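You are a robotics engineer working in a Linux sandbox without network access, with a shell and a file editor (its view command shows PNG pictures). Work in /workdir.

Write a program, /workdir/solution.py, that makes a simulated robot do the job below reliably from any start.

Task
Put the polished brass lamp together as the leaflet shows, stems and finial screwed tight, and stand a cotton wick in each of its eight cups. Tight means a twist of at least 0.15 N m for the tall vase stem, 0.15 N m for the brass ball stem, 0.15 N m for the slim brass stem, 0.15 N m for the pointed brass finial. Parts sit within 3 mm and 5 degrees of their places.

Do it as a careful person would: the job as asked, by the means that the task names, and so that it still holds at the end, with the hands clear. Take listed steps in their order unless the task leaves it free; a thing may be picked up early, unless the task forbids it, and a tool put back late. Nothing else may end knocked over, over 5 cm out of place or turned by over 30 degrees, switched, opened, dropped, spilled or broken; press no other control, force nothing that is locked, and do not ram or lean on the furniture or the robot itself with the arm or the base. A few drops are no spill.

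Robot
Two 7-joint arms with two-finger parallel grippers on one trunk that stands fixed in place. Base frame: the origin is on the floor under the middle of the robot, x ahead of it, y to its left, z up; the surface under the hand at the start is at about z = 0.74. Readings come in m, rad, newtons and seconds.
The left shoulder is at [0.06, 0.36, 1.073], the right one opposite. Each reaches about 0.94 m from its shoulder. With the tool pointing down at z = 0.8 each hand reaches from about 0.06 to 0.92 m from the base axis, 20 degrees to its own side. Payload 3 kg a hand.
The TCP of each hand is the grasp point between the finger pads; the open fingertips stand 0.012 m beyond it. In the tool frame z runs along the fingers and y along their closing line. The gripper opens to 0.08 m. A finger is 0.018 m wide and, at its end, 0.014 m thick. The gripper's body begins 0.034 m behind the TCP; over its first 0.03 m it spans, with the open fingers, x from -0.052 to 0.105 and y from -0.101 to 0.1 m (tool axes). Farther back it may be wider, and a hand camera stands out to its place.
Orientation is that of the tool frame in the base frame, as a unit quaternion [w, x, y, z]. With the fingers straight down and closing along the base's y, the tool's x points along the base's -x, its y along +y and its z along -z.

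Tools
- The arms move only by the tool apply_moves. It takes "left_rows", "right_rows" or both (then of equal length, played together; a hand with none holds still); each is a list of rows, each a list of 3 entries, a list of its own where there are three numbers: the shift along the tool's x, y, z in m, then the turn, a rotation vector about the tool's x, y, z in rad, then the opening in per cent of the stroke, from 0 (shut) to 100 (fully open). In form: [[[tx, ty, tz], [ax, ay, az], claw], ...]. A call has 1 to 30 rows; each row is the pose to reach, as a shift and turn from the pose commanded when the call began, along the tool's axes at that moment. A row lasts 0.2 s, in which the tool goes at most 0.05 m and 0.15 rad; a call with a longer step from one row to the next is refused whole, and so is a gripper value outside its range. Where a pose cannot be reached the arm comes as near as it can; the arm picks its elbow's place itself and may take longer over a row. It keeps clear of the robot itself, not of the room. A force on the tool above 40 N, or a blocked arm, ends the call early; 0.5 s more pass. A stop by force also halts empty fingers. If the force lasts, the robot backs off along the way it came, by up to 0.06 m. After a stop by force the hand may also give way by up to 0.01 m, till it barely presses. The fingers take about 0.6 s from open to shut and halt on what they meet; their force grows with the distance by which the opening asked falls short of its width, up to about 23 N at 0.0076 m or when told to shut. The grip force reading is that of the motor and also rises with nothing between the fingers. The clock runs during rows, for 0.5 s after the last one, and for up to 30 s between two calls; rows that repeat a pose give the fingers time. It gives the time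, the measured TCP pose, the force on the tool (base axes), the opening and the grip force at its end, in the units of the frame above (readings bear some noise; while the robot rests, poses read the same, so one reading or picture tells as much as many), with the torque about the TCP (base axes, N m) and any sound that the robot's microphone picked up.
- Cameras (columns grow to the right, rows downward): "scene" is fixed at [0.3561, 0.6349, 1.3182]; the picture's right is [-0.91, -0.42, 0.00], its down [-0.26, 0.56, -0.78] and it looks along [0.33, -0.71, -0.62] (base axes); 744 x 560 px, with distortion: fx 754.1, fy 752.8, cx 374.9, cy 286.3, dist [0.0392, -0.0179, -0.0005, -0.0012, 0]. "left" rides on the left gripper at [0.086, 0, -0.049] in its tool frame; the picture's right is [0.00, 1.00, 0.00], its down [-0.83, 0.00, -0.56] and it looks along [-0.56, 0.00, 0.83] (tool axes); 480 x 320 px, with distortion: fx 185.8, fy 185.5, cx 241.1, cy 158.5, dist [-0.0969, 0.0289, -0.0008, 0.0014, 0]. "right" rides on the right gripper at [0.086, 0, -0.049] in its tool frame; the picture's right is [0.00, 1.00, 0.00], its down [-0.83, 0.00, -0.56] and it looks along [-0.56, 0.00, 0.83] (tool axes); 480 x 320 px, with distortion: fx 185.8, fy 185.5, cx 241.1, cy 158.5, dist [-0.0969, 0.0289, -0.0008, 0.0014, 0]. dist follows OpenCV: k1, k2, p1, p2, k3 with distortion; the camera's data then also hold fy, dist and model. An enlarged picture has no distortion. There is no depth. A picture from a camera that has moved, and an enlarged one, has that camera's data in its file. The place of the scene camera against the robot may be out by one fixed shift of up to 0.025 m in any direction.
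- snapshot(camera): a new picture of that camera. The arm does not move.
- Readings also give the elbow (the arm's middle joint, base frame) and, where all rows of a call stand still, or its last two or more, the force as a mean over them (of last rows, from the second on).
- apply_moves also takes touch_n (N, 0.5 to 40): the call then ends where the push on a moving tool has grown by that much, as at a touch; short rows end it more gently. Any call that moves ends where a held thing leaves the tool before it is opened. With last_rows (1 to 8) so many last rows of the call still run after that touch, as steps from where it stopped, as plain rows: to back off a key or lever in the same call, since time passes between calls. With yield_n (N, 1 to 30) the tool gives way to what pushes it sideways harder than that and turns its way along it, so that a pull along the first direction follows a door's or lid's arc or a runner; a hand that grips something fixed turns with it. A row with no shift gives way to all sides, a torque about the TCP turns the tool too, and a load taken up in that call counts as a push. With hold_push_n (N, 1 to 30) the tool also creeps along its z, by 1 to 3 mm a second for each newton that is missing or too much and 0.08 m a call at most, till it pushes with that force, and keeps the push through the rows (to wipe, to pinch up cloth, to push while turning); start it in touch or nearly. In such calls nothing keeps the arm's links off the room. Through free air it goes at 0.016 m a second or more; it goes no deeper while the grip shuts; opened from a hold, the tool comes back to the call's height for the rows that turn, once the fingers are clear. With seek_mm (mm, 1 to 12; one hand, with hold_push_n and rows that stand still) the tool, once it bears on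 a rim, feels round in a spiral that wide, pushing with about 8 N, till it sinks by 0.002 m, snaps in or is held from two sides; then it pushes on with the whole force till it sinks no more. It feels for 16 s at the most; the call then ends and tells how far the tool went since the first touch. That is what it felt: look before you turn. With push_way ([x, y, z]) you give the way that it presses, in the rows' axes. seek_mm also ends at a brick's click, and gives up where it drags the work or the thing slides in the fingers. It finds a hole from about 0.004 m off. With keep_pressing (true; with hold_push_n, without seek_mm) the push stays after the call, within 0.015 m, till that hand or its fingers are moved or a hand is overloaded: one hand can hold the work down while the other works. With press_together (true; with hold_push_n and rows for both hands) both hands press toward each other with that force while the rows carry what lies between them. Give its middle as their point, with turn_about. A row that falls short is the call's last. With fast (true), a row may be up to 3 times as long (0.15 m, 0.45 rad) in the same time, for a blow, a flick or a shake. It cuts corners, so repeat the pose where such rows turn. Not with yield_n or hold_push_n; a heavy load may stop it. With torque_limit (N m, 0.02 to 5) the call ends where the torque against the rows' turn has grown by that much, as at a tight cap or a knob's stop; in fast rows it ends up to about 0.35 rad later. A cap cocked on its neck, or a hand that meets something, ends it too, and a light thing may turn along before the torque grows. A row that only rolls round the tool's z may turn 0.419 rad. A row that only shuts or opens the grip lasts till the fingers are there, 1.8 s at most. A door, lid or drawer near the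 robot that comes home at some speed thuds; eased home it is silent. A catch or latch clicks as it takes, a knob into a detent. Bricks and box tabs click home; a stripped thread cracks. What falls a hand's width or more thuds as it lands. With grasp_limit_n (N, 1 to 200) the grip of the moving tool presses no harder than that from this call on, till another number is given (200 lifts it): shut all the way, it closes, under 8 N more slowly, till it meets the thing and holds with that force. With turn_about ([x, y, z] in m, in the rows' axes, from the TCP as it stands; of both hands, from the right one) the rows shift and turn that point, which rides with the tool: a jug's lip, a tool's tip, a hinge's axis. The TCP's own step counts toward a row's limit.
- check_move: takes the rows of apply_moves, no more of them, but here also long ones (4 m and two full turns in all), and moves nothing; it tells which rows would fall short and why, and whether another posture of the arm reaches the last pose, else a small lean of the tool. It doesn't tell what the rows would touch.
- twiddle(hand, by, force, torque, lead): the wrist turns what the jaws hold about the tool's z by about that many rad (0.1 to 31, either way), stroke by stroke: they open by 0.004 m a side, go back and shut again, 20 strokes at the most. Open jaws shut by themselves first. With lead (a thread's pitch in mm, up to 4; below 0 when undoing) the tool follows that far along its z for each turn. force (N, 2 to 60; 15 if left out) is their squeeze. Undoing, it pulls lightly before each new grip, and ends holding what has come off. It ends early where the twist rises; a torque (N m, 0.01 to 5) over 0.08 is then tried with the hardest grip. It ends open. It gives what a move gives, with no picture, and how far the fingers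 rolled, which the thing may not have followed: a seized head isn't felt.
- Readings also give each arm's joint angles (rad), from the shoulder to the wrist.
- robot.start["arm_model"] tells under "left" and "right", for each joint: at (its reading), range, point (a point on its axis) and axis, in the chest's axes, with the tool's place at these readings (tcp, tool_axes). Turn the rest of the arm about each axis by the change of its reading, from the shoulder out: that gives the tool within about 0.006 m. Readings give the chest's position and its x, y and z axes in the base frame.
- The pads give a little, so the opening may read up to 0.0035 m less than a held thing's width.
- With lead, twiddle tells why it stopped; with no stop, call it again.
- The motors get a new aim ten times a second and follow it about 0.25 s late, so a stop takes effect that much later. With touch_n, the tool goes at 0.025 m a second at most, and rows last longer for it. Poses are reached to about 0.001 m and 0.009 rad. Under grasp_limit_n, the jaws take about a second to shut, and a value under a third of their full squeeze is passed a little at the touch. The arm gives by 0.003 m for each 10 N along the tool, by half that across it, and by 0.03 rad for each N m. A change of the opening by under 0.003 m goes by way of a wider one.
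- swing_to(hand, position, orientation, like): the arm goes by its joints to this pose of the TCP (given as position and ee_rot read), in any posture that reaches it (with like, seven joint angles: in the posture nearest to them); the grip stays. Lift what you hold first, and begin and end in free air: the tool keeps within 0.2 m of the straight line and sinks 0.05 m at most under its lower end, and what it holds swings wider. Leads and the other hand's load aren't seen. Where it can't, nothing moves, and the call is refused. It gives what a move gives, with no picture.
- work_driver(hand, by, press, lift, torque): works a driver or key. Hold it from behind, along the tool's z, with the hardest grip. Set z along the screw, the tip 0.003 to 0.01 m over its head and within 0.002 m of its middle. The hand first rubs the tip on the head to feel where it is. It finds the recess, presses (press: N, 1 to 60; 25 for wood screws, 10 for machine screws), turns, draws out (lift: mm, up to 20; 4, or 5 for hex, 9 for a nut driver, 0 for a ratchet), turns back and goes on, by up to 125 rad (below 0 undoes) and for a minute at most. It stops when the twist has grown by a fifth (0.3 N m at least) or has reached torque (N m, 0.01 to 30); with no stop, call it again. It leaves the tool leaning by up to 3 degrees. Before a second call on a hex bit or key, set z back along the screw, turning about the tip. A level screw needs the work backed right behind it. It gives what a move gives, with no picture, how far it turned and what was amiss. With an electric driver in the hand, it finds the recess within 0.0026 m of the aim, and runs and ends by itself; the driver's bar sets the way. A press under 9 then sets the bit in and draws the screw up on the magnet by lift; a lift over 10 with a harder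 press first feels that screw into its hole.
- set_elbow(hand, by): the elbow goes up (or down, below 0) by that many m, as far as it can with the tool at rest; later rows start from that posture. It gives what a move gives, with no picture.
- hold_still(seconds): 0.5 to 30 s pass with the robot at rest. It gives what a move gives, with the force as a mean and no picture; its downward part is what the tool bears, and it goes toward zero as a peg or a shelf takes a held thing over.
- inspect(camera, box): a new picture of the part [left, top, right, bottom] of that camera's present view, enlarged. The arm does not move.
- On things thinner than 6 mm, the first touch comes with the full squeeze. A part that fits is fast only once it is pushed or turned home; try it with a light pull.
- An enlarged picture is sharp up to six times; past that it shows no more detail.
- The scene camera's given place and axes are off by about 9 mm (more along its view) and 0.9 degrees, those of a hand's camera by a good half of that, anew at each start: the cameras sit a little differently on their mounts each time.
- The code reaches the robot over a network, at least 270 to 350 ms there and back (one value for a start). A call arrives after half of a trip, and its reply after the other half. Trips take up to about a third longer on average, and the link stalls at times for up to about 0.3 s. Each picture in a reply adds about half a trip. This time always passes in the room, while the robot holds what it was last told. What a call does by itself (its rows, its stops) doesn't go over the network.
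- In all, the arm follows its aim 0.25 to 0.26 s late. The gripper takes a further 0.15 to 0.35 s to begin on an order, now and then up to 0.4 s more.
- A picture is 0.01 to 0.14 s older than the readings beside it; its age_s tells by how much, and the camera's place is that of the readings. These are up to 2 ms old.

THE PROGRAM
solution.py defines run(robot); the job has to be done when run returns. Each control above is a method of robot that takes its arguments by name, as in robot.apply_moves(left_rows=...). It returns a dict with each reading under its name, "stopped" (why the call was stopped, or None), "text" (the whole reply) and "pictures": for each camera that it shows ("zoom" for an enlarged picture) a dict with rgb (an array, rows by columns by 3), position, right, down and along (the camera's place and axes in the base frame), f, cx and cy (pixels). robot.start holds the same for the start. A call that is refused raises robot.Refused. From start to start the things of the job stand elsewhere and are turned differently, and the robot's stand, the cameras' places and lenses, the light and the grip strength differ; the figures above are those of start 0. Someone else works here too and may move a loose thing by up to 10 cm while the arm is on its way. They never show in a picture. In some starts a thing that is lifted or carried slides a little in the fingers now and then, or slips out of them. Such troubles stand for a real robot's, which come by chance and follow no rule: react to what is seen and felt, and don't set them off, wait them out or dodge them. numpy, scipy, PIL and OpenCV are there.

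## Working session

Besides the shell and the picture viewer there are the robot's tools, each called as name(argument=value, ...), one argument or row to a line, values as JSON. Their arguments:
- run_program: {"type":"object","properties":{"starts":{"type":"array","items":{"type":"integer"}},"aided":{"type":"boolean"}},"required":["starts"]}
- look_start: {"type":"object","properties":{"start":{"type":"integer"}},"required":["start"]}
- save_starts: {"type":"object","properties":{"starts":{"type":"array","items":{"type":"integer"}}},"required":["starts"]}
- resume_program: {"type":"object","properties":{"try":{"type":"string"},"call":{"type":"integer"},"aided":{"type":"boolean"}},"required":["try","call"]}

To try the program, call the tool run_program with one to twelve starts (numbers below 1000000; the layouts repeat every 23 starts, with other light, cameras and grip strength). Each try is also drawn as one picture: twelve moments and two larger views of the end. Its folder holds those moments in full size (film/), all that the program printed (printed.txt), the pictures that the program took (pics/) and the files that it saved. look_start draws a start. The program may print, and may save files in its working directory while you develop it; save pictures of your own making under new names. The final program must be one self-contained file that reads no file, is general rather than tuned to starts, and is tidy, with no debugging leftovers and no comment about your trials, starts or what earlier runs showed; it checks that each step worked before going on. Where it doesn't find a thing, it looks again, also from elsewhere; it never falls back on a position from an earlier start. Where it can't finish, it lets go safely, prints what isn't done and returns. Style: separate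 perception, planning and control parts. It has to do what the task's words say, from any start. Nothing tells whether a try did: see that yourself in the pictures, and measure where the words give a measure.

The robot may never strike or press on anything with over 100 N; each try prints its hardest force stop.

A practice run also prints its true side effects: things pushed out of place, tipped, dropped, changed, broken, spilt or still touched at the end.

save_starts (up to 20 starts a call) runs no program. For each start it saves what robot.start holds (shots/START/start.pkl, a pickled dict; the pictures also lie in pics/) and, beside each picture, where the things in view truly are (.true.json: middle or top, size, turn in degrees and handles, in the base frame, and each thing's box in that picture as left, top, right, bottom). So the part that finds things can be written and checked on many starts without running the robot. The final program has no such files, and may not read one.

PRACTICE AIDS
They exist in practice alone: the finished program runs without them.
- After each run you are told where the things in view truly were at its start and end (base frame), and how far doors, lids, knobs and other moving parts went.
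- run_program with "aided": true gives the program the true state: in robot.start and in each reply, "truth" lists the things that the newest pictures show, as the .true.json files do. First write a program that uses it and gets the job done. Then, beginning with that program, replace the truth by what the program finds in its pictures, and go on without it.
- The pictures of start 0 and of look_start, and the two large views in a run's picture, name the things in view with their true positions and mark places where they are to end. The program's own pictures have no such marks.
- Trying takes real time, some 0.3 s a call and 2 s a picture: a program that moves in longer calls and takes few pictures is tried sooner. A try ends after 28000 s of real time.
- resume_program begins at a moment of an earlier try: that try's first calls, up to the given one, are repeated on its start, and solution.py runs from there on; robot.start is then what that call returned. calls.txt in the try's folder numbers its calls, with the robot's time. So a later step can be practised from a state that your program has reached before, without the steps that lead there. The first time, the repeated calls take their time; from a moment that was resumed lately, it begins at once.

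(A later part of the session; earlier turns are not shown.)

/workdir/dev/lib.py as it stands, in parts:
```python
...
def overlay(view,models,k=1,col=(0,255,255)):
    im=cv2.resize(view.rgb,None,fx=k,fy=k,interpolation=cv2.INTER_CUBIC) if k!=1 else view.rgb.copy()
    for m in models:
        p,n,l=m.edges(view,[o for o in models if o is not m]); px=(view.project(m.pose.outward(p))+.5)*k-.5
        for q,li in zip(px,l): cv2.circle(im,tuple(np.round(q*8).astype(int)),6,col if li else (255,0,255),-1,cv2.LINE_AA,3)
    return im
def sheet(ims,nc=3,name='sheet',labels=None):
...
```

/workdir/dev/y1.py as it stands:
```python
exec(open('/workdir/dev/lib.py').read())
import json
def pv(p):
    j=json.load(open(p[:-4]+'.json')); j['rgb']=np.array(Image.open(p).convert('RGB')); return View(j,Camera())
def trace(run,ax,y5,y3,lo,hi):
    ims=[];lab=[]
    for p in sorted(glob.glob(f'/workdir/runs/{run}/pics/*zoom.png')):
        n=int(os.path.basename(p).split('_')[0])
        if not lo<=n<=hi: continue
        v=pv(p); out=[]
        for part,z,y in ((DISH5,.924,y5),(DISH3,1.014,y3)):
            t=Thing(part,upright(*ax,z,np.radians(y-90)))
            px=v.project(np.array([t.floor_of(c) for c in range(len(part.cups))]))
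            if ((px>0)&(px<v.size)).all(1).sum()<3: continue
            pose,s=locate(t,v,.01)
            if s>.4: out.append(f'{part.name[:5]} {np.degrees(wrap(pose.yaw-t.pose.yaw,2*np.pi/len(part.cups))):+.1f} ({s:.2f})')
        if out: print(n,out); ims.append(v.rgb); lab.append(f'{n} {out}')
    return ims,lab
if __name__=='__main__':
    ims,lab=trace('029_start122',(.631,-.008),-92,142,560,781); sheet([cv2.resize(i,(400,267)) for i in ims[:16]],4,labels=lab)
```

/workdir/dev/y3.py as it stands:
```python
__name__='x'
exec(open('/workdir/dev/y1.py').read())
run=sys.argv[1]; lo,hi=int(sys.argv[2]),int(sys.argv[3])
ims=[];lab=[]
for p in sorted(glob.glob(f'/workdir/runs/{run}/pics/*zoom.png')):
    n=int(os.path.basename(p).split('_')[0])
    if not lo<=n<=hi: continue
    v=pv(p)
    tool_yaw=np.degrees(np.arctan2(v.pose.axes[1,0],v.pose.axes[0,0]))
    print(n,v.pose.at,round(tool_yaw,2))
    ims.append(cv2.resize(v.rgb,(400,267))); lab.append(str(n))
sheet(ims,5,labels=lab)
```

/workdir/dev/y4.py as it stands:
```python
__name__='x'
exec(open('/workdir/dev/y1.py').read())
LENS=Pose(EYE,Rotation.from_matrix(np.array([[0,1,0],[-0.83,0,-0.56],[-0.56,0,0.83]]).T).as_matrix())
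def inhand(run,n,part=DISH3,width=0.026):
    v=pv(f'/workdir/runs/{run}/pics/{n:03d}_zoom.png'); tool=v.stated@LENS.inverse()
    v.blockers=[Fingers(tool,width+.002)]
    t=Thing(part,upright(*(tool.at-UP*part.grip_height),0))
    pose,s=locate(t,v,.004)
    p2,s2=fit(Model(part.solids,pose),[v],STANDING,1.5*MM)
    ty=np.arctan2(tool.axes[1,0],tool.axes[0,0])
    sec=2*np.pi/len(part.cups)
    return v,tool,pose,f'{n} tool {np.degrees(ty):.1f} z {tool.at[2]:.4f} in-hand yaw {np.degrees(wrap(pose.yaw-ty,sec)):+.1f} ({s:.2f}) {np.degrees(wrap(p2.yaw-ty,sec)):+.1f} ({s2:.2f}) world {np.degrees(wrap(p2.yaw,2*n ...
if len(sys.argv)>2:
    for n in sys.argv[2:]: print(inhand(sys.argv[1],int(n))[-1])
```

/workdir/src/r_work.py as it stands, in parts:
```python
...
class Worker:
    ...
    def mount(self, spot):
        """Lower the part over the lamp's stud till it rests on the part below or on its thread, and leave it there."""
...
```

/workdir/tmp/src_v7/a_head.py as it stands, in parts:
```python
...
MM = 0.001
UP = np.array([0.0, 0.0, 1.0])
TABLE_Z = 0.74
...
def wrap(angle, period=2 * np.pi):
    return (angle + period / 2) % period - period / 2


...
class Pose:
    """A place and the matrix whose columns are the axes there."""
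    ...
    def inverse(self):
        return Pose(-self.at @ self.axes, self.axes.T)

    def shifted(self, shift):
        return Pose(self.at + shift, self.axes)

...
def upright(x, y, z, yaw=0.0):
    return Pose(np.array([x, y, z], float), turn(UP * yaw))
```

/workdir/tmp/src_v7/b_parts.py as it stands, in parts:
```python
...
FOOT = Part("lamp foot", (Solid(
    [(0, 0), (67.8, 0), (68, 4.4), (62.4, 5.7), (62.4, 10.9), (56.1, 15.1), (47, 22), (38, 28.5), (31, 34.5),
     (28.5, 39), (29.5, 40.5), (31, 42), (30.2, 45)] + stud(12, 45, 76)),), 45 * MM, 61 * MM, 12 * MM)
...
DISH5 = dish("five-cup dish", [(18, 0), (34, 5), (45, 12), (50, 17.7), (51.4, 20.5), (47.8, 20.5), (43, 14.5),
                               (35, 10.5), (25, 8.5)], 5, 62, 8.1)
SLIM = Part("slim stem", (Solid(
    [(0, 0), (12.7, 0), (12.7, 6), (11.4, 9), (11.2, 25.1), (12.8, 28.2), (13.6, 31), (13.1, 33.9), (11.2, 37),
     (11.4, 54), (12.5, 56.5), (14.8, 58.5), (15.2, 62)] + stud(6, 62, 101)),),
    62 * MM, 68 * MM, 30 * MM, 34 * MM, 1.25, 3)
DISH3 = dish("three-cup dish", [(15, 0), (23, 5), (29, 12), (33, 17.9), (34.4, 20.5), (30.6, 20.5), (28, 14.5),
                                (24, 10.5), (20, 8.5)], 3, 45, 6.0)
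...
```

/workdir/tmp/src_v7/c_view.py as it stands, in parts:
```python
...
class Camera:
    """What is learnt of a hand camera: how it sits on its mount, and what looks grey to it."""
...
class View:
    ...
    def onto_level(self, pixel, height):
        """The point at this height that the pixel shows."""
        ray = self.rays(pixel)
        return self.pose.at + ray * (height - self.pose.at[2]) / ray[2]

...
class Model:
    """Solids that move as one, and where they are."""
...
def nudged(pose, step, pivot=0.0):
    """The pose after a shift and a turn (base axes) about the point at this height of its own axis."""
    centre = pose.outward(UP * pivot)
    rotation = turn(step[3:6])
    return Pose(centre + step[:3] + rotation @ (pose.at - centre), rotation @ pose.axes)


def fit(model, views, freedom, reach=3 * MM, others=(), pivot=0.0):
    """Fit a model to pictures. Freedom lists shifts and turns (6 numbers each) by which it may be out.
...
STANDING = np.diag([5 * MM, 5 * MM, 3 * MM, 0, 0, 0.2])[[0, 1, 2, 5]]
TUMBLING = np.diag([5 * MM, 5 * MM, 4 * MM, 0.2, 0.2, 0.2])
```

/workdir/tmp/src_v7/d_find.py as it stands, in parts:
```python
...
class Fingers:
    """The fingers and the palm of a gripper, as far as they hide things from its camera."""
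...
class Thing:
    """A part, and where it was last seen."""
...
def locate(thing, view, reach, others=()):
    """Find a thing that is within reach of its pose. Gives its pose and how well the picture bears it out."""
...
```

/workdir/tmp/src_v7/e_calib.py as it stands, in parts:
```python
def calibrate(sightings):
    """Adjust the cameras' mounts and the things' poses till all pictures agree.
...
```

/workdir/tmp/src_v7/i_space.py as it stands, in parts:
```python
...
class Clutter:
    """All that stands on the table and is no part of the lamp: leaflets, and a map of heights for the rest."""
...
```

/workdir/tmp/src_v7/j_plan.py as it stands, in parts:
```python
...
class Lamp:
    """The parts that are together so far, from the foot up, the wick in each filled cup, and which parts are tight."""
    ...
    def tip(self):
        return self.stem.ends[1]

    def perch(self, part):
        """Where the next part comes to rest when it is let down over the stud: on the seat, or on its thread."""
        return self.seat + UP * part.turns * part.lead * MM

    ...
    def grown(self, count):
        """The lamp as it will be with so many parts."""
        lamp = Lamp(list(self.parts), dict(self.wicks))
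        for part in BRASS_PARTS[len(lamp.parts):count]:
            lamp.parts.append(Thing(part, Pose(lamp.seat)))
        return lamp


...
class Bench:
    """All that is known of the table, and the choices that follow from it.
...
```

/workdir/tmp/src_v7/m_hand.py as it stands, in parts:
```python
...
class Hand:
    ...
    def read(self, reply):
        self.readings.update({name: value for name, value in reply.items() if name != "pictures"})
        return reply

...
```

```bash
cd /workdir; cat > dev/y6.py <<'EOF'
import sys; A=sys.argv; sys.argv=A[:1]
exec(open('/workdir/dev/y4.py').read())
import time
def track(run,ns,part=DISH3):
    v,tool,pose,_=inhand(run,ns[0],part)
    best=max((fit(Model(part.solids,pose.shifted(d*MM*(pose.at-v.pose.at)/(pose.at-v.pose.at)[2])),[v],STANDING,1.5*MM) for d in (-2,-1,0,1,2,3)),key=lambda r:r[1])
    held=tool.inverse()@best[0]; print(ns[0],best[1],held.at*1000)
    for n in ns:
        v=pv(f'/workdir/runs/{run}/pics/{n:03d}_zoom.png'); tool=v.stated@LENS.inverse(); v.blockers=[Fingers(tool,.028)]
        t=Thing(part,tool@held); out=[]
        for a in np.radians(np.arange(-8,9,2)):
            p2,s2=fit(Model(part.solids,nudged(t.pose,np.r_[0,0,0,UP*a])),[v],STANDING*np.array([.1,.1,1,1])[:,None],2.5*MM)
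            out.append(f'{np.degrees(wrap(p2.yaw-t.pose.yaw)):+.1f}({s2:.2f})')
        print(n,' '.join(out))
if len(A)>2:
    for g in A[2:]: track(A[1],[int(x) for x in g.split(',')])
EOF
python dev/y6.py 032_start121 525,529,531,534 547,552,554,557 571,575,578; python dev/y3.py 032_start121 540 603
```

```text
525 0.9045743402445091 [-1.6354  1.5576 31.9825]
525 -6.0(0.60) -3.5(0.69) -3.0(0.68) +0.0(0.90) +0.0(0.90) +0.0(0.90) +3.2(0.70) +4.3(0.65) +7.6(0.65)
529 -6.4(0.60) -3.1(0.80) -3.1(0.80) -3.1(0.80) -0.0(0.66) +0.1(0.67) +1.7(0.58) +4.5(0.59) +6.1(0.56)
531 -6.2(0.61) -3.1(0.82) -3.1(0.82) -3.1(0.82) -2.9(0.77) +0.3(0.65) +2.5(0.57) +4.2(0.61) +6.3(0.57)
534 -6.4(0.63) -3.0(0.82) -3.0(0.81) -3.0(0.81) -3.0(0.80) +0.1(0.67) +3.2(0.62) +4.0(0.62) +8.2(0.62)
547 0.7664279349574958 [-1.955   1.563  31.4127]
547 -7.0(0.55) -4.3(0.54) -2.9(0.64) +0.1(0.78) +0.4(0.73) +0.4(0.73) +3.4(0.63) +4.9(0.50) +6.9(0.57)
552 -7.3(0.69) -4.5(0.75) -4.5(0.74) -4.5(0.77) -1.5(0.68) +1.6(0.63) +4.8(0.64) +4.8(0.63) +9.2(0.60)
554 -7.3(0.66) -4.4(0.80) -4.4(0.80) -4.3(0.78) -1.3(0.62) +1.6(0.58) +4.9(0.62) +4.9(0.62) +9.8(0.63)
557 -7.3(0.68) -4.5(0.72) -4.5(0.74) -4.4(0.75) -1.1(0.65) +1.5(0.60) +4.8(0.58) +4.8(0.58) +6.8(0.56)
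571 0.7927748736213235 [-2.2329  1.4798 31.8023]
571 -7.0(0.54) -5.6(0.53) -3.0(0.63) +0.2(0.75) +0.3(0.74) +0.3(0.74) +3.4(0.61) +4.6(0.54) +6.6(0.57)
575 -6.9(0.60) -5.1(0.59) -3.2(0.69) +0.1(0.78) +0.1(0.78) +0.1(0.78) +3.3(0.66) +3.9(0.64) +7.5(0.59)
578 -7.1(0.57) -7.0(0.58) -3.1(0.66) +0.1(0.76) +0.1(0.76) +0.2(0.74) +2.9(0.61) +5.3(0.59) +6.5(0.57)
540 [0.5546 0.0324 1.1768] 45.92
542 [0.5487 0.024  1.2054] 52.68
544 [0.549  0.0235 1.1321] 52.69
547 [0.548  0.0237 1.0951] 52.69
552 [0.5705 0.0027 1.174 ] 57.44
554 [0.5678 0.0042 1.1744] 57.43
555 [0.5678 0.0042 1.1744] 57.44
557 [0.5427 0.0196 1.1596] 57.43
564 [0.5435 0.019  1.175 ] 57.43
566 [0.5499 0.0257 1.2057] 51.1
568 [0.551  0.0265 1.1318] 51.11
571 [0.5497 0.0255 1.096 ] 51.1
575 [0.5707 0.0037 1.1742] 56.11
576 [0.5707 0.0037 1.1742] 56.11
578 [0.5455 0.0199 1.1589] 56.11
584 [0.5452 0.019  1.175 ] 56.07
586 [0.4367 0.2503 0.9309] 69.82
589 [0.4374 0.2476 0.8562] 70.16
592 [0.4374 0.2485 0.8199] 70.18
596 [0.5506 0.0262 1.1724] 50.28
597 [0.5506 0.0262 1.1724] 50.28
599 [0.5501 0.027  1.1585] 50.29
603 [0.5503 0.0281 1.1354] 50.3
```

View /workdir/tmp/sheet.png

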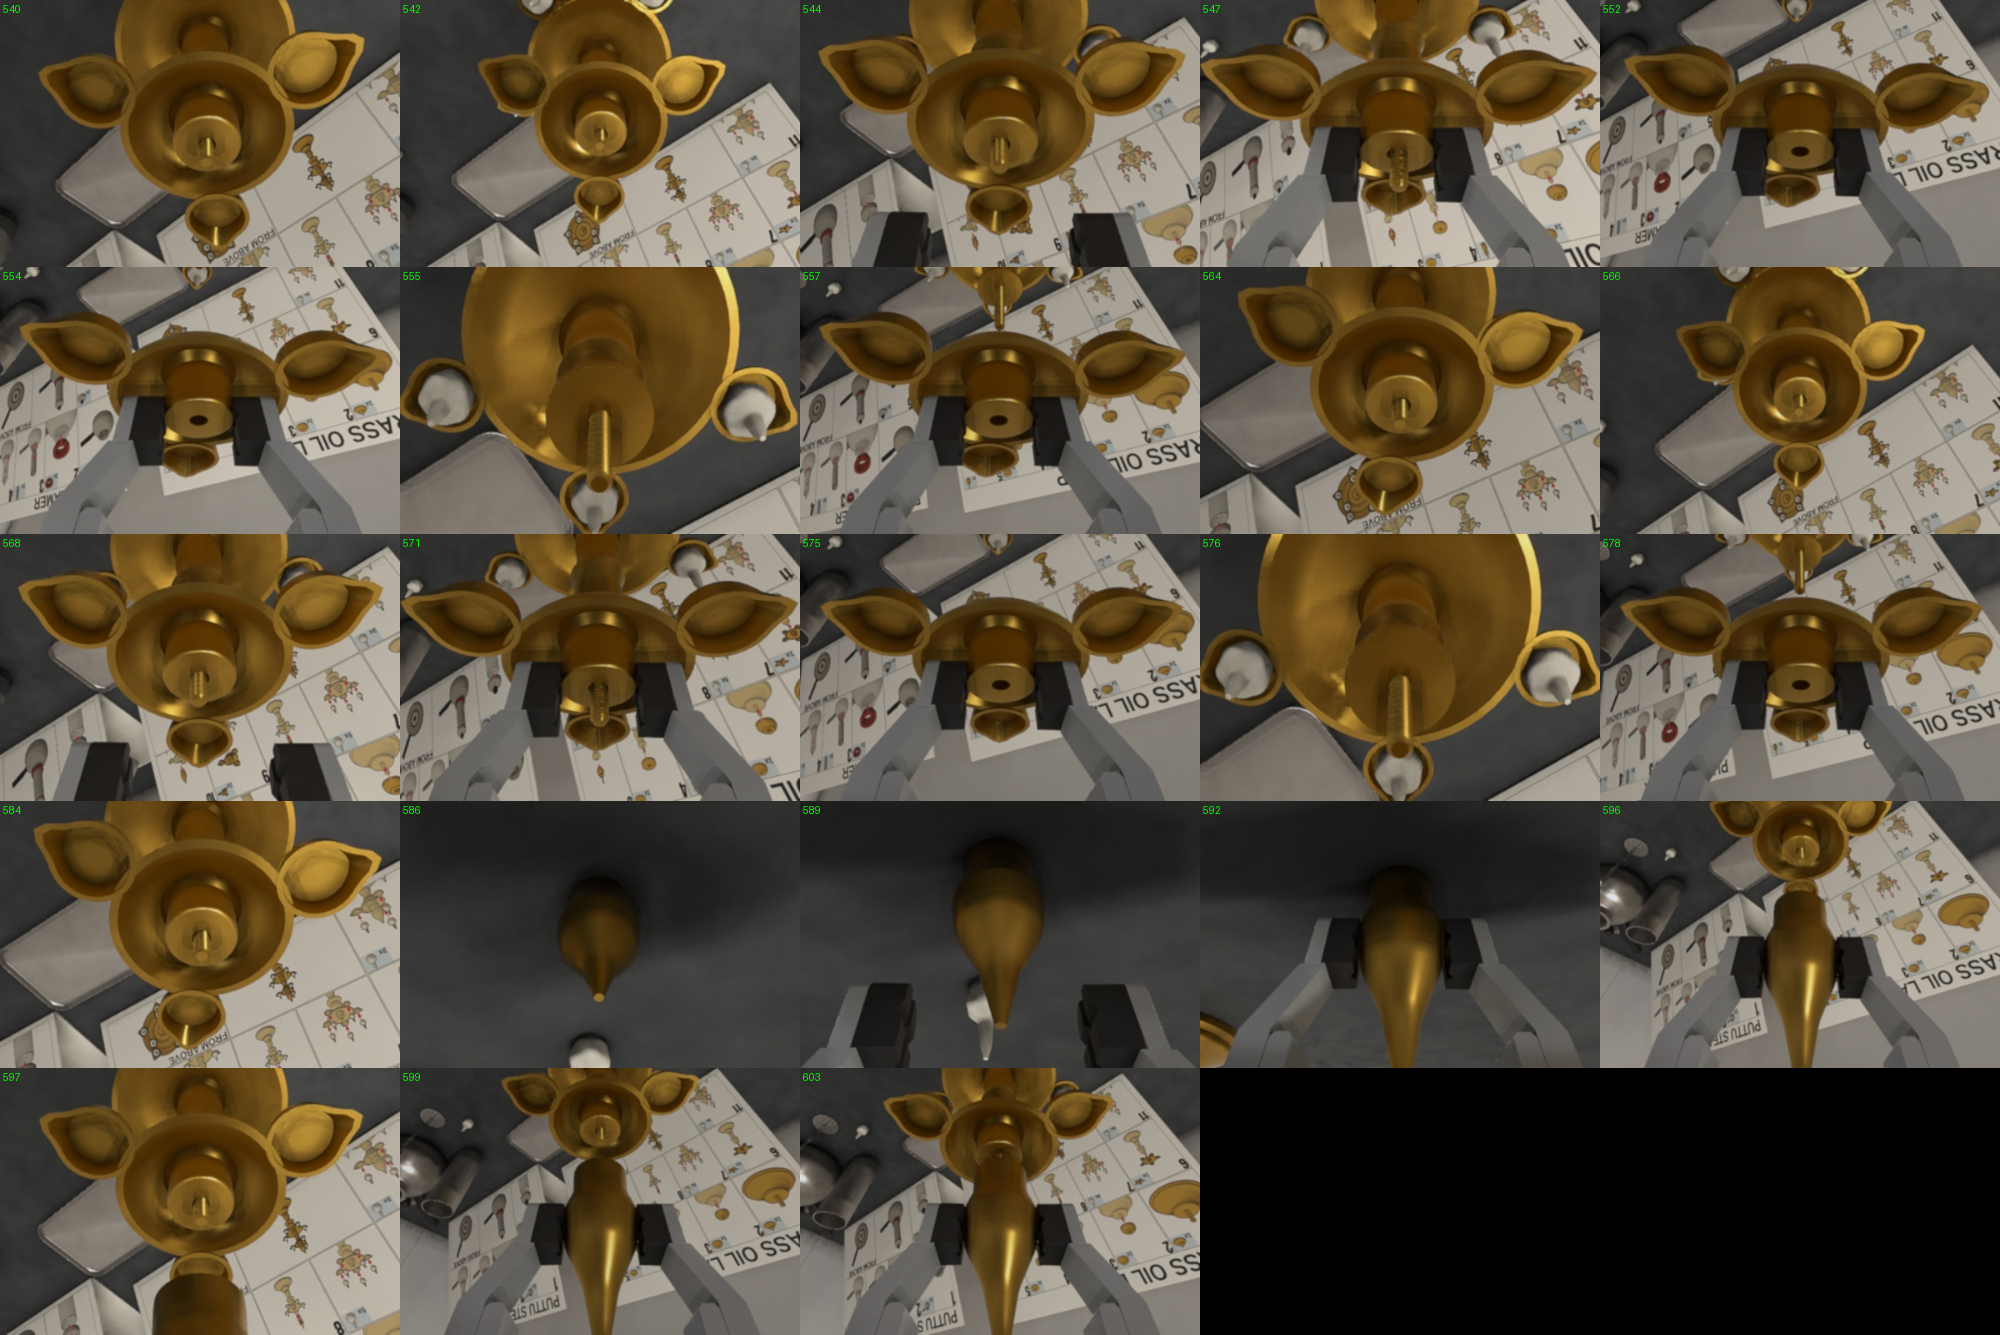

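```bash
cd /workdir; cat runs/032_start136/printed.txt; sed -n 440,470p runs/032_start136/calls.txt | tr '\n' ';'; python dev/y3.py 032_start136 485 530
```

```text
The cotton wick is 3 mm off its place in the fingers.
The tall vase stem is tight at 0.25 N m.
The ball stem is tight at 0.25 N m.
The cotton wick is 3 mm off its place in the fingers.
The slim stem is 4 mm off its place in the fingers.
Setback: the slim stem has slipped out of the fingers.
Stopped: the slim stem was not found.
Not done: the slim stem is not on the lamp; the three-cup dish is not on the lamp; the finial is not on the lamp; 3 of the cups have no wick.
440 1141.0 s inspect;441 1145.7 s apply_moves;442 1149.8 s apply_moves;443 1150.2 s inspect;444 1155.1 s apply_moves;445 1155.4 s inspect;446 1158.4 s apply_moves;447 1160.0 s apply_moves;448 1160.3 s inspect;449 1162.9 s apply_moves;450 1165.8 s apply_moves;451 1171.2 s apply_moves;452 1171.6 s inspect;453 1173.8 s apply_moves;454 1174.3 s inspect;455 1174.9 s inspect;456 1177.5 s apply_moves;457 1177.9 s inspect;458 1180.4 s apply_moves;459 1183.5 s apply_moves;460 1185.7 s apply_moves;461 1192.2 s apply_moves;462 1192.7 s inspect;463 1199.6 s apply_moves;464 1199.9 s inspect;465 1203.9 s apply_moves;466 1204.3 s inspect;467 1209.5 s apply_moves;468 1214.3 s apply_moves;469 1214.7 s inspect;470 1219.7 s apply_moves;493 [ 0.5125 -0.0216  1.0557] 100.26
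496 [0.6635 0.2713 0.967 ] 79.86
498 [0.6642 0.2738 0.8917] 79.86
501 [0.6642 0.2729 0.8567] 79.87
505 [0.5867 0.0442 1.1218] 60.0
507 [0.5871 0.0443 1.1247] 60.02
508 [0.5871 0.0443 1.1247] 60.02
510 [0.5863 0.0456 1.1109] 59.99
515 [ 0.6804 -0.0126  1.214 ] -120.14
518 [0.5584 0.0598 1.1844] 59.78
520 [0.4643 0.1124 0.9695] 59.77
523 [ 0.4634 -0.1127  0.9674] 119.75
```

View /workdir/tmp/sheet.png

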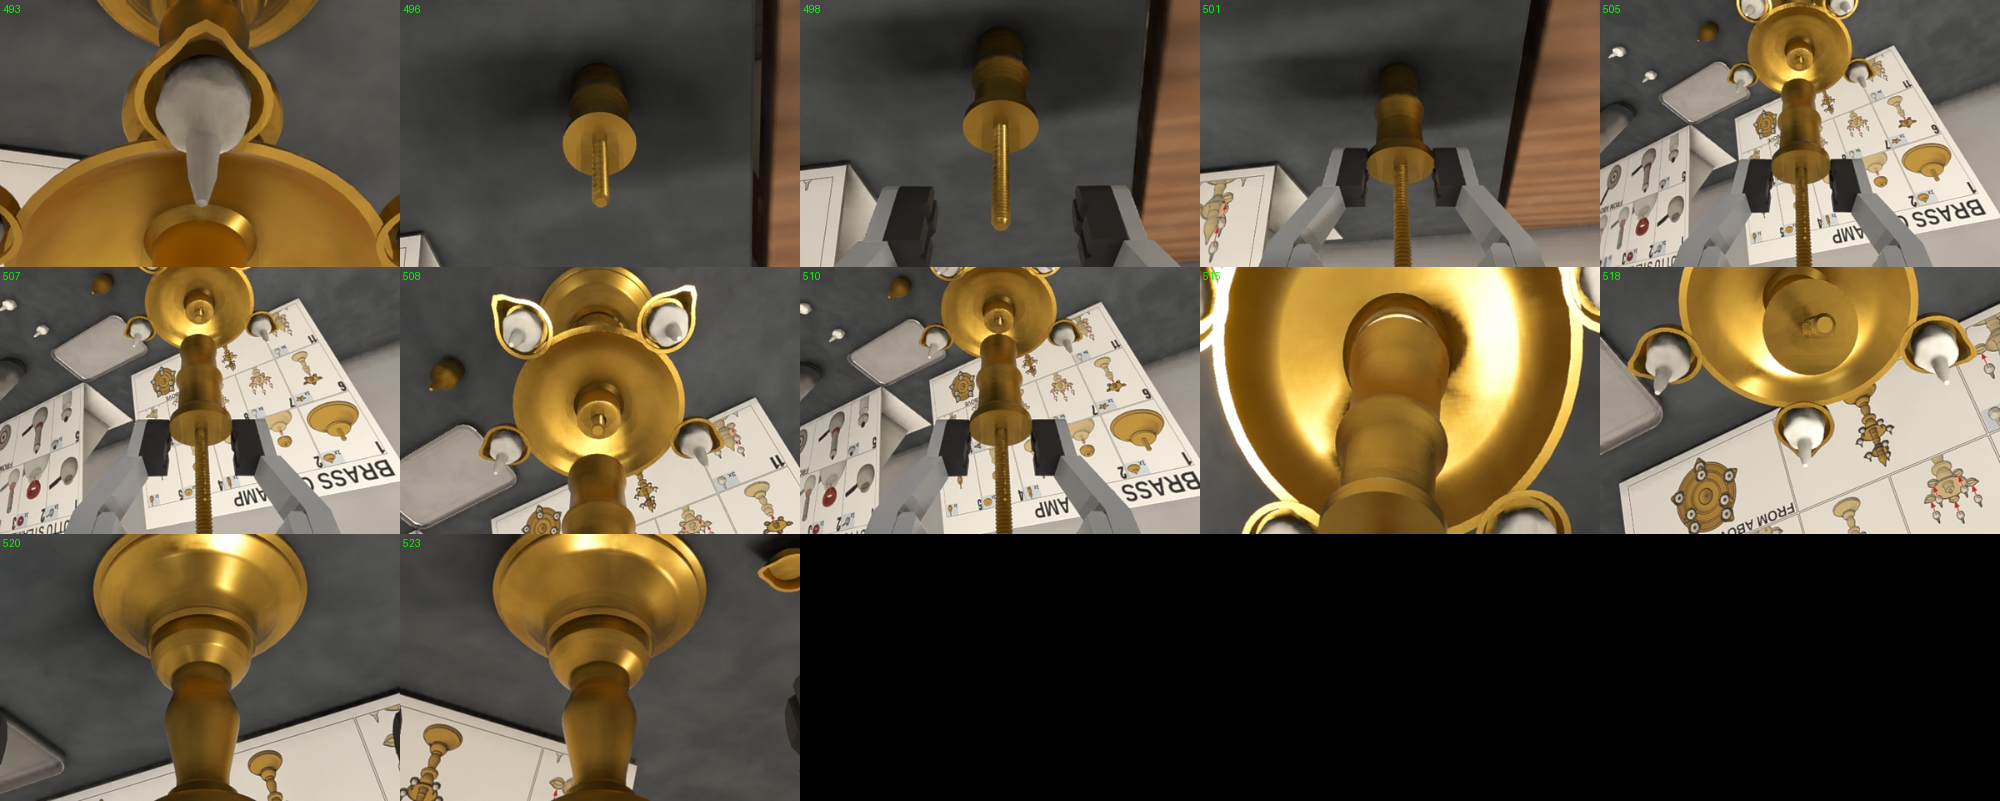

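```bash
cd /workdir; cp -r src tmp/src_v8; sed -n 1,135p src/b_parts.py | grep -n "fallen\|def nudged\|def tilt" -A4 | head -60; grep -n "def nudged" -A8 src/*.py;  grep -n "def tilt" -A4 src/*.py; grep -n "fallen" src/*.py | cut -c1-170; sed -n 264,303p src/d_find.py; cat dev/ed.py
```

```text
src/c_view.py:220:def nudged(pose, step, pivot=0.0):
src/c_view.py-221-    """The pose after a shift and a turn (base axes) about the point at this height of its own axis."""
src/c_view.py-222-    centre = pose.outward(UP * pivot)
src/c_view.py-223-    rotation = turn(step[3:6])
src/c_view.py-224-    return Pose(centre + step[:3] + rotation @ (pose.at - centre), rotation @ pose.axes)
src/c_view.py-225-
src/c_view.py-226-
src/c_view.py-227-def fit(model, views, freedom, reach=3 * MM, others=(), pivot=0.0):
src/c_view.py-228-    """Fit a model to pictures. Freedom lists shifts and turns (6 numbers each) by which it may be out.
src/a_head.py:66:    def tilt(self):
src/a_head.py-67-        return np.arccos(np.clip(self.axes[2, 2], -1, 1))
src/a_head.py-68-
src/a_head.py-69-    @property
src/a_head.py-70-    def yaw(self):
src/d_find.py:63:    def fallen(self):
src/d_find.py:111:def postures(part, spot, fallen):
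src/d_find.py:112:    """The poses that a part may have on this spot: a dish in all its turns, and lying down if it may have fallen."""
src/d_find.py:115:    if fallen and part.balance:
src/d_find.py:152:def guess_brass(views, parts, fallen=False):
src/d_find.py:158:            if chosen and 0.2 < area / (np.pi * part.solids[0].radius ** 2) < (8 if fallen else 4):
src/d_find.py:159:                poses = postures(part, spot, fallen)
src/d_find.py:245:        if thing.fallen:
src/d_find.py:248:    rocking = [np.r_[0, 0, 0, 0.15 * np.cross(UP, thing.pose.axes[:, 2])]] * int(thing.fallen)
src/d_find.py:265:    """Fit a thing to pictures from several places, with its height free, and its tilt too if it has fallen."""
src/d_find.py:267:    tilts = (0.0, -0.2, 0.2) if thing.fallen else (0.0,)
src/d_find.py:272:        results.append(fit(start, views, TUMBLING if thing.fallen else STANDING, 2 * MM, others, thing.part.balance))
src/d_find.py:277:    return pose.shifted(-ray * rise / ray[2]) if abs(rise) < 2 * MM and not thing.fallen else pose
src/j_plan.py:295:        if thing.fallen:
src/j_plan.py:381:                radius = other.part.height / 2 if other.fallen else other.part.radius
src/j_plan.py:397:        holds = side_holds(thing.part) if thing.fallen else usual_holds(thing.part)
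src/j_plan.py:399:        if not thing.fallen:
src/j_plan.py:406:        return source, [grasp.hold for grasp in grasps if thing.fallen or grasp.cost < grasps[0].cost + 0.4]
src/j_plan.py:419:        """A grasp and a spot that lay a fallen thing in the open, where it can be stood up, or None.
src/p_scout.py:76:    def examine_wicks(self, spots, stops, fallen):
src/p_scout.py:79:        guesses = [[Thing(WICK, pose) for pose in postures(WICK, spot, fallen)] for spot in spots]
src/p_scout.py:83:    def search(self, stops, fallen, views=None):
src/p_scout.py:93:        guesses = [[thing for score, thing in options[:20 if fallen else 3] if score > options[0][0] - 0.2]
src/p_scout.py:94:                   for options in guess_brass(views, kinds, fallen) if allowed(options[0][1].pose.at)]
src/p_scout.py:97:        spots = wick_spots(views, allowed, 0.15 if fallen else 0.4) if count else []
src/p_scout.py:101:                self.examine_wicks(batch, stops, fallen)
src/p_scout.py:104:        """Look for missing wicks in the dishes, which they may have fallen into."""
src/p_scout.py:153:        may_have_fallen = thing.part.balance and thing not in self.bench.lamp.parts
src/p_scout.py:157:            if support > enough(thing.part) + (0.2 if may_have_fallen else 0.08):
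src/r_work.py:87:        hand.take_up(thing, hold, hold.after if hold.thin and not thing.fallen else self.measure_hold(thing))
src/s_job.py:81:        if thing.fallen:
src/s_job.py:85:        if thing.fallen:
src/s_job.py:90:        yield from (standing(other, elsewhere) for other in blockers if urgent or thing.fallen)
src/s_job.py:95:            plan = planner() if self.tries[moved] < (10 if moved.fallen else 6) else None
src/s_job.py:103:        spent = self.tries[thing] >= 3 and not thing.fallen
src/s_job.py:125:        grasp = None if thing.fallen else find_grasp(part, bench.spot_of(thing), target)
src/s_job.py:161:            grasp = None if wick.fallen else find_grasp(WICK, bench.spot_of(wick), target)
def triangulate(thing, views, others=()):
    """Fit a thing to pictures from several places, with its height free, and its tilt too if it has fallen."""
    ray = thing.middle - views[-1].pose.at
    tilts = (0.0, -0.2, 0.2) if thing.fallen else (0.0,)
    results = []
    for rise, tilt in itertools.product((0.0, -4 * MM, 4 * MM), tilts):
        step = np.r_[ray * rise / ray[2], unit(np.cross(UP, thing.pose.axes[:, 2])) * tilt]
        start = Model(thing.part.solids, nudged(thing.pose, step, thing.part.balance))
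        results.append(fit(start, views, TUMBLING if thing.fallen else STANDING, 2 * MM, others, thing.part.balance))
        if results[-1][1] > 0.85:
            break
    pose = max(results, key=lambda result: result[1])[0]
    rise = pose.at[2] - thing.pose.at[2]
    return pose.shifted(-ray * rise / ray[2]) if abs(rise) < 2 * MM and not thing.fallen else pose


def cup_floor(dish, cup, view, reach, others=()):
    """Where a picture shows the middle of a cup's floor."""
    pose, support = fit_rims(dish.model, view, reach, [0.0], others)
    return replace(dish, pose=pose if support > 0.4 else dish.pose).floor_of(cup)


def lean_of(thing, view, others=()):
    """How far a picture shows a thing to lean."""
    return fit(thing.model, [view], TUMBLING[[0, 1, 3, 4]], 2 * MM, others, thing.part.balance)[0].tilt


def recognise(thing, view, others=()):
    """Tell how surely an enlarged picture shows this thing about where it is thought to be, and where it is."""
    pose, support = locate(thing, view, 0.012, others)
    if thing.part is not WICK:
        support *= 0.5 + 0.8 * Trace(view, Model(thing.part.solids, pose), MM, others).detail(pose)
    return support, Thing(thing.part, pose)


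def covered(place, things):
    """Tell whether one of these things stands on this place of the table."""
    return any(apart(place, thing.pose.at) < thing.part.solids[0].radius + 6 * MM
               for thing in things if thing.pose.at[2] < TABLE_Z + 0.02)

import os
os.chdir('/workdir')
def sub(path, old, new, count=1):
    s=open(path).read()
    assert old in s, (path, old)
    open(path,'w').write(s.replace(old,new,count))
def between(path, a, b, new):
    s=open(path).read(); i=s.index(a); j=s.index(b,i) if b else len(s)
    open(path,'w').write(s[:i]+new+s[j:])
```

```bash
cd /workdir; sed -n 45,150p src/d_find.py; cat > dev/z1.py <<'EOF'
__name__='x'
exec(open('/workdir/dev/y1.py').read())
import time
def lamp_at(x,y,count,yaw5=0):
    lamp=Lamp([Thing(FOOT,upright(x,y,TABLE_Z,0))]).grown(count)
    for t in lamp.parts:
        if t.part is DISH5: t.pose=upright(*t.pose.at,yaw5)
    return lamp
def hanging(thing, tip, views, others=()):
    pivot = tip[2] - thing.pose.at[2]
    leans = [lean * np.array([np.cos(way), np.sin(way), 0]) for lean in (0.15, 0.3, 0.45, 0.6)
             for way in np.arange(0, 2 * np.pi, 0.15 / lean)]
    starts = [nudged(thing.pose, np.r_[0, 0, 0, lean], pivot) for lean in leans]
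    return [fit(Model(thing.part.solids, start), views, TUMBLING * 0.5, 5 * MM, others, pivot) for start in starts]
views=[pv(f'/workdir/runs/032_start136/pics/{n}_zoom.png') for n in (515,518)]
lamp=lamp_at(.660,.001,6)
for v in views:
    p,s=locate(lamp.parts[-1],v,.01); print(p.at,np.degrees(p.yaw),s)
bench=Bench(Clutter(),lamp=lamp)
t=Thing(SLIM,upright(*lamp.perch(SLIM),0)); print(lamp.tip,t.pose.at)
t0=time.time(); R=hanging(t,lamp.tip,views,[]); print(time.time()-t0,len(R))
R.sort(key=lambda r:-r[1])
for p,s in R[:10]: print(round(s,2),p.at,np.degrees(p.tilt),p.axes[:,2],Thing(SLIM,p).middle)
sheet([overlay(v,[Model(SLIM.solids,R[0][0])],2) for v in views],2)
EOF
python dev/z1.py
```

```text
    """A part, and where it was last seen."""

    part: Part
    pose: Pose

    @property
    def model(self):
        return Model(self.part.solids, self.pose)

    @property
    def middle(self):
        return self.pose.outward(UP * self.part.height / 2)

    @property
    def ends(self):
        return self.pose.outward(np.outer((0, self.part.height), UP))

    @property
    def fallen(self):
        return self.pose.tilt > 0.3

    def floor_of(self, cup):
        return self.pose.outward(self.part.cups[cup])


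AREA = np.array([[0.24, -0.70], [1.12, 0.70]])
CELL = 5 * MM


def area_grid(cell, height):
    """Points over the whole work area, one to a cell."""
    x, y = np.meshgrid(*(np.arange(low, high, cell) for low, high in AREA.T), indexing="ij")
    return np.dstack([x, y, np.full_like(x, height)])


def vote(views, images, points):
    """Average what the pictures hold at these points. Steep and near views count most."""
    total, weight = np.zeros(points.shape[:-1]), np.full(points.shape[:-1], 1e-6)
    for view, image in zip(views, images):
        rays = view.pose.at - points
        share = view.shows(points) * unit(rays)[..., 2] ** 2
        total += share * sample(image, view.project(points))
        weight += share
    return total / np.maximum(weight, 0.6)


def match_silhouette(model, view, reach):
    """Slide a model's silhouette over the picture's brass. Gives the best fit (up to 1) and the level shift there."""
    shape = model.silhouette(view)
    left, top, width, height = cv2.boundingRect(shape)
    if width < 3 or height < 3:
        return 0.0, np.zeros(3)
    scale = view.scale(model.pose.at)
    band, slack = int(max(3, 0.007 * scale)), int(max(1, reach * scale))
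    border = band + slack
    shape = np.pad(shape[top:top + height, left:left + width], band)
    near = cv2.dilate(shape, cv2.getStructuringElement(cv2.MORPH_ELLIPSE, (2 * band + 1,) * 2)) - shape
    window = np.pad(view.brass, border, mode="edge")[top:top + height + 2 * border, left:left + width + 2 * border]
    common, stray = (cv2.matchTemplate(window, t.astype(np.float32), cv2.TM_CCORR) for t in (shape, near))
    overlap = common / (shape.sum() + stray)
    row, column = np.unravel_index(overlap.argmax(), overlap.shape)
    middle = model.pose.outward(np.mean([solid.at + UP * solid.height * 0.3 for solid in model.solids], axis=0))
    found = view.onto_level(view.project(middle) + (column - slack, row - slack), middle[2])
    return float(overlap.max()), found - middle


def postures(part, spot, fallen):
    """The poses that a part may have on this spot: a dish in all its turns, and lying down if it may have fallen."""
    yaws = np.linspace(0, 2 * np.pi / len(part.cups), 9)[:-1] if part.cups else [0.0]
    poses = [upright(*spot, yaw) for yaw in yaws]
    if fallen and part.balance:
        poses += [part.lying(spot, heading) for heading in np.arange(16) * np.pi / 8]
    return poses


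def best_match(part, poses, views, reach):
    """Match a brass part to pictures, near each of these poses. Gives the best fit and the pose that goes with it."""
    results = []
    for pose in poses:
        overlaps, shifts = zip(*(match_silhouette(Model(part.solids, pose), view, reach) for view in views))
        results.append((np.mean(overlaps), pose.shifted(np.median(shifts, axis=0))))
    return max(results, key=lambda result: result[0])


def in_sight(view, point, border=18):
    """How much of what is round a point the view shows, from 0 to 1."""
    around = point + np.array([[0, 0, 0], [0, 0, 0.05], [0.02, 0, 0], [-0.02, 0, 0], [0, 0.02, 0], [0, -0.02, 0]])
    return view.shows(around, border).mean()


def clearest(views, point, count, border=18):
    """Of the views that show most of what is round this point, those that show it largest."""
    shares = [in_sight(view, point, border) for view in views]
    showing = [view for view, share in zip(views, shares) if share >= max(*shares, 0.3)]
    return sorted(showing, key=lambda view: np.linalg.norm(view.pose.at - point))[:count]


def brass_spots(views):
    """Places on the table where the pictures agree that something of brass stands, and the areas there."""
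    cell = 4 * MM
    grid = area_grid(cell, TABLE_Z + 8 * MM)
    agreed = vote(views, [view.brass for view in views], grid)
    labels, count = ndimage.label(ndimage.binary_opening(agreed > 0.72, np.ones((3, 3))))
    spots = [on_table(grid[labels == label].mean(0)) for label in range(1, count + 1)]
    return list(zip(spots, np.bincount(labels.ravel())[1:] * cell ** 2))

[0.6555 0.005  0.924 ] 44.817854805070326 0.5088986323429988
[ 0.6662 -0.0021  0.924 ] 44.93921095554217 0.5442078113555908
[0.66  0.001 0.963] [0.66   0.001  0.9558]
2.4633407592773438 65
0.48 [ 0.664  -0.0013  0.9591] 28.13535905367211 [-0.3665  0.2967  0.8818] [0.6454 0.0137 1.0036]
0.3 [0.6599 0.0033 0.9558] 7.665004593075029 [-0.1167 -0.0646  0.9911] [0.654  0.0001 1.0058]
0.3 [0.6597 0.0024 0.9567] 6.203692848241399 [-0.093   0.055   0.9941] [0.655  0.0052 1.007 ]
0.3 [ 0.661  -0.0002  0.9592] 34.386881671642655 [-0.4394  0.3548  0.8252] [0.6388 0.0177 1.0008]
0.29 [0.6615 0.0043 0.9558] 33.26737406245948 [-0.51   -0.2019  0.8361] [ 0.6357 -0.0058  0.998 ]
0.29 [0.659  0.0056 0.9571] 33.31213447262821 [ 0.1371 -0.5318  0.8357] [ 0.6659 -0.0213  0.9993]
0.28 [0.6555 0.0031 0.9552] 28.166616860612436 [ 0.3961 -0.2568  0.8816] [ 0.6755 -0.0099  0.9998]
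0.28 [0.6541 0.0045 0.9583] 34.771607386908634 [ 0.4805 -0.3071  0.8214] [ 0.6784 -0.011   0.9998]
0.28 [0.6603 0.0034 0.9561] 15.187838564731997 [-0.2595  0.0358  0.9651] [0.6472 0.0052 1.0048]
0.27 [ 0.6606 -0.0036  0.9549] 18.157676312240817 [-0.0892  0.2986  0.9502] [0.6561 0.0114 1.0029]
```

View /workdir/tmp/sheet.png

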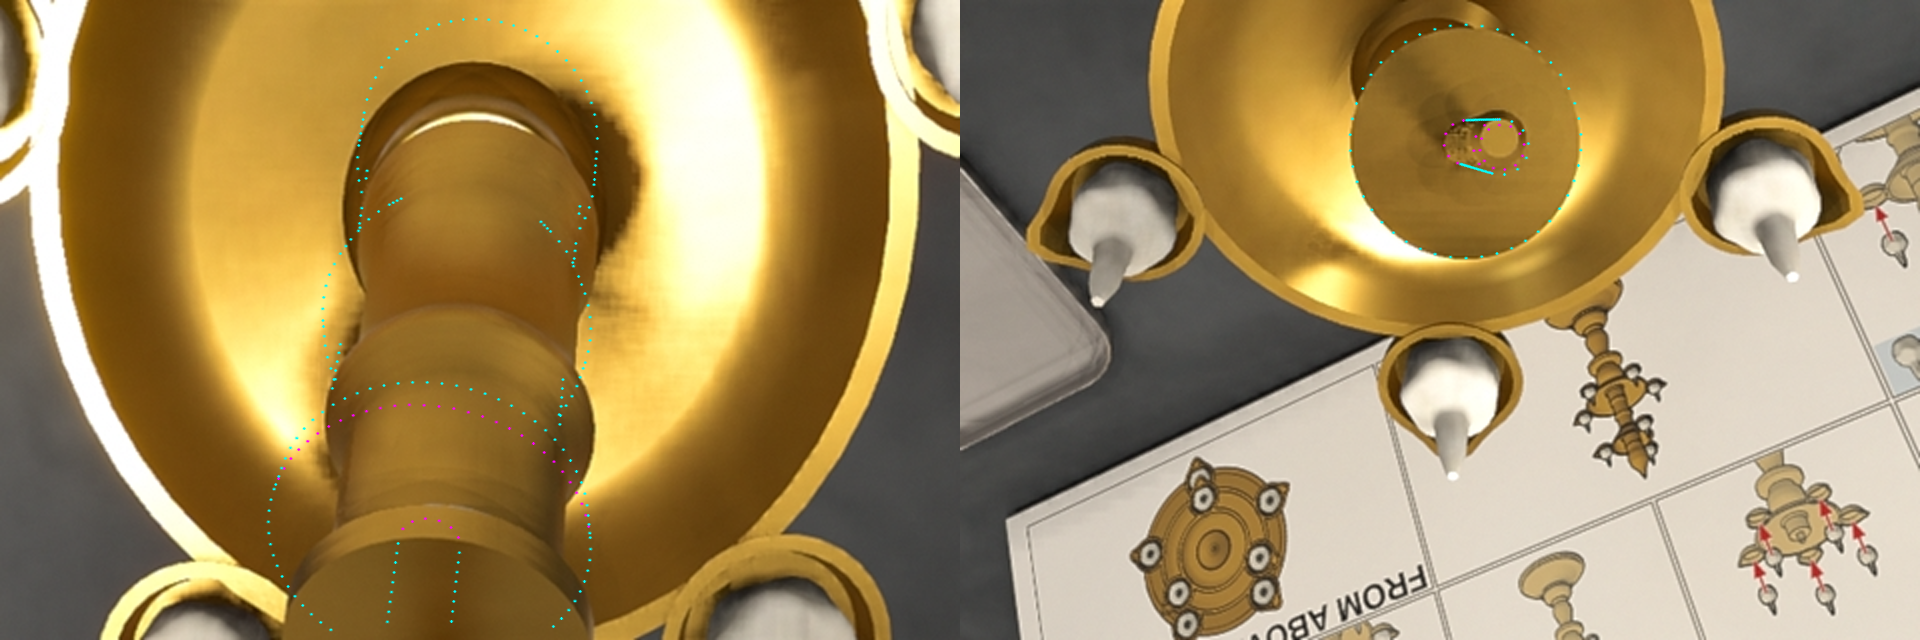

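```bash
cd /workdir; cat src/e_calib.py; python - <<'EOF'
s=open('dev/z1.py').read()
s=s[:s.index('def hanging')]+'''
cam=Camera()
def pvc(n):
    v=pv(f'/workdir/runs/032_start136/pics/{n}_zoom.png'); v.camera=cam; return v
views=[pvc(n) for n in (515,518)]
lamp=lamp_at(.660,.001,6,np.radians(44.9))
sl=Thing(SLIM,upright(*pvc(498).onto_level((240,100),TABLE_Z+.03)[:2],TABLE_Z,0))
calibrate([(pvc(n),lamp.parts[-1]) for n in (508,515,518)]+[(pvc(n),sl) for n in (496,498,501)]+[(pvc(520),lamp.parts[0])])
print(cam.mount.at, np.degrees(Rotation.from_matrix(cam.mount.axes).as_rotvec()))
pickle.dump((cam.mount.at,cam.mount.axes),open('/workdir/tmp/cam136.pkl','wb'))
lamp=lamp_at(.660,.001,6,np.radians(44.9))
for v in views:
    p,s=locate(lamp.parts[-1],v,.01); print(p.at,np.degrees(p.yaw),s)
'''
open('dev/z2.py','w').write(s)
EOF
python dev/z2.py
```

```text
def calibrate(sightings):
    """Adjust the cameras' mounts and the things' poses till all pictures agree.

    Sightings are pairs of a view and a brass thing in it that stands on the table.
    """
    traces = []
    for view, thing in sightings:
        pose, support = locate(thing, view, 0.02)
        pose, support = fit(Model(thing.part.solids, pose), [view], STANDING, 2 * MM)
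        if support > 0.3:
            if thing.part.cups:
                slip = wrap(pose.yaw - thing.pose.yaw, 2 * np.pi / len(thing.part.cups))
                pose = upright(*pose.at, thing.pose.yaw + slip)
            traces.append((Trace(view, Model(thing.part.solids, pose), MM), thing))
    if not traces:
        raise Trouble("no brass part could be made out")
    cameras = list(dict.fromkeys(trace.view.camera for trace, _ in traces))
    things = list(dict.fromkeys(thing for _, thing in traces))
    priors = np.r_[np.tile([0.006] * 3 + [0.012] * 3, len(cameras)), np.tile([0.02, 0.02, 0.2], len(things))]

    for width in np.array([10, 4, 1.5, 0.8, 0.5, 0.4, 0.3]) * MM:
        if width < MM:
            traces = [(Trace(trace.view, thing.model, 2.5 * width), thing) for trace, thing in traces]
        mounts, poses = [camera.mount for camera in cameras], [thing.pose for thing in things]

        def misses(values, mounts=mounts, poses=poses, traces=traces):
            for camera, mount, step in zip(cameras, mounts, values[:6 * len(cameras)].reshape(-1, 6)):
                camera.mount = mount @ Pose(step[:3], turn(step[3:]))
            for thing, pose, (x, y, yaw) in zip(things, poses, values[6 * len(cameras):].reshape(-1, 3)):
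                thing.pose = nudged(pose, np.array([x, y, 0, 0, 0, yaw * bool(thing.part.cups)]))
            return np.concatenate([trace.misses(thing.pose) for trace, thing in traces])

        weights = np.concatenate([trace.clear * np.where(trace.limb, 1, 0.5) * 40 / max(len(trace.points), 40)
                                  for trace, _ in traces])
        widths = np.concatenate([np.full(len(trace.points), max(width, 0.8 / trace.scale)) for trace, _ in traces])
        misses(solve(misses, weights, widths, priors))
    for camera in cameras:
        camera.margin = 2.5 * MM
[-0.001  -0.0045 -0.0002] [0.2681 0.1191 0.2638]
[0.6601 0.0017 0.924 ] 44.26584495134359 0.7230728326156793
[0.6601 0.0017 0.924 ] 44.29595076126824 0.7466834888123629
```

```bash
cd /workdir; python - <<'EOF'
s=open('dev/z1.py').read()
s=s.replace("lamp=lamp_at(.660,.001,6)","cam=Camera(); cam.mount=Pose(*pickle.load(open('/workdir/tmp/cam136.pkl','rb')))\nfor v in views: v.camera=cam\nlamp=lamp_at(.6601,.0017,6,np.radians(44.3))")
open('dev/z1.py','w').write(s)
EOF
python dev/z1.py
```

```text
[0.6601 0.0017 0.924 ] 44.265867467595676 0.7230661753061656
[0.6601 0.0017 0.924 ] 44.29600102630558 0.7466896458675987
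[0.6601 0.0017 0.963 ] [0.6601 0.0017 0.9558]
2.7861709594726562 65
0.81 [0.6614 0.0003 0.9587] 30.30109111496459 [-0.4001  0.3074  0.8634] [0.6412 0.0158 1.0023]
0.37 [0.6643 0.0008 0.9586] 34.522858224753065 [-0.4988  0.269   0.8239] [0.6391 0.0144 1.0002]
0.35 [0.6608 0.0002 0.958 ] 26.2849309564348 [-0.3283  0.2972  0.8966] [0.6442 0.0152 1.0033]
0.33 [0.6597 0.0006 0.9577] 7.380336117418631 [0.0347 0.1237 0.9917] [0.6614 0.0068 1.0078]
0.31 [0.6602 0.003  0.9566] 7.526623281201033 [ 0.0017 -0.131   0.9914] [ 0.6603 -0.0036  1.0067]
0.3 [0.6607 0.0031 0.9552] 8.127436381700525 [-0.04   -0.1356  0.99  ] [ 0.6587 -0.0038  1.0052]
0.29 [ 0.6618 -0.0016  0.9588] 34.48173850421298 [-0.206   0.5273  0.8243] [0.6514 0.0251 1.0004]
0.29 [0.658 0.    0.956] 9.510198136737301 [0.1432 0.0824 0.9863] [0.6652 0.0042 1.0058]
0.27 [0.6639 0.0018 0.958 ] 34.36171285173723 [-0.5638 -0.0272  0.8255] [0.6354 0.0004 0.9997]
0.27 [0.6601 0.0006 0.9561] 16.593777972265773 [-0.2097  0.1939  0.9584] [0.6495 0.0104 1.0045]
```

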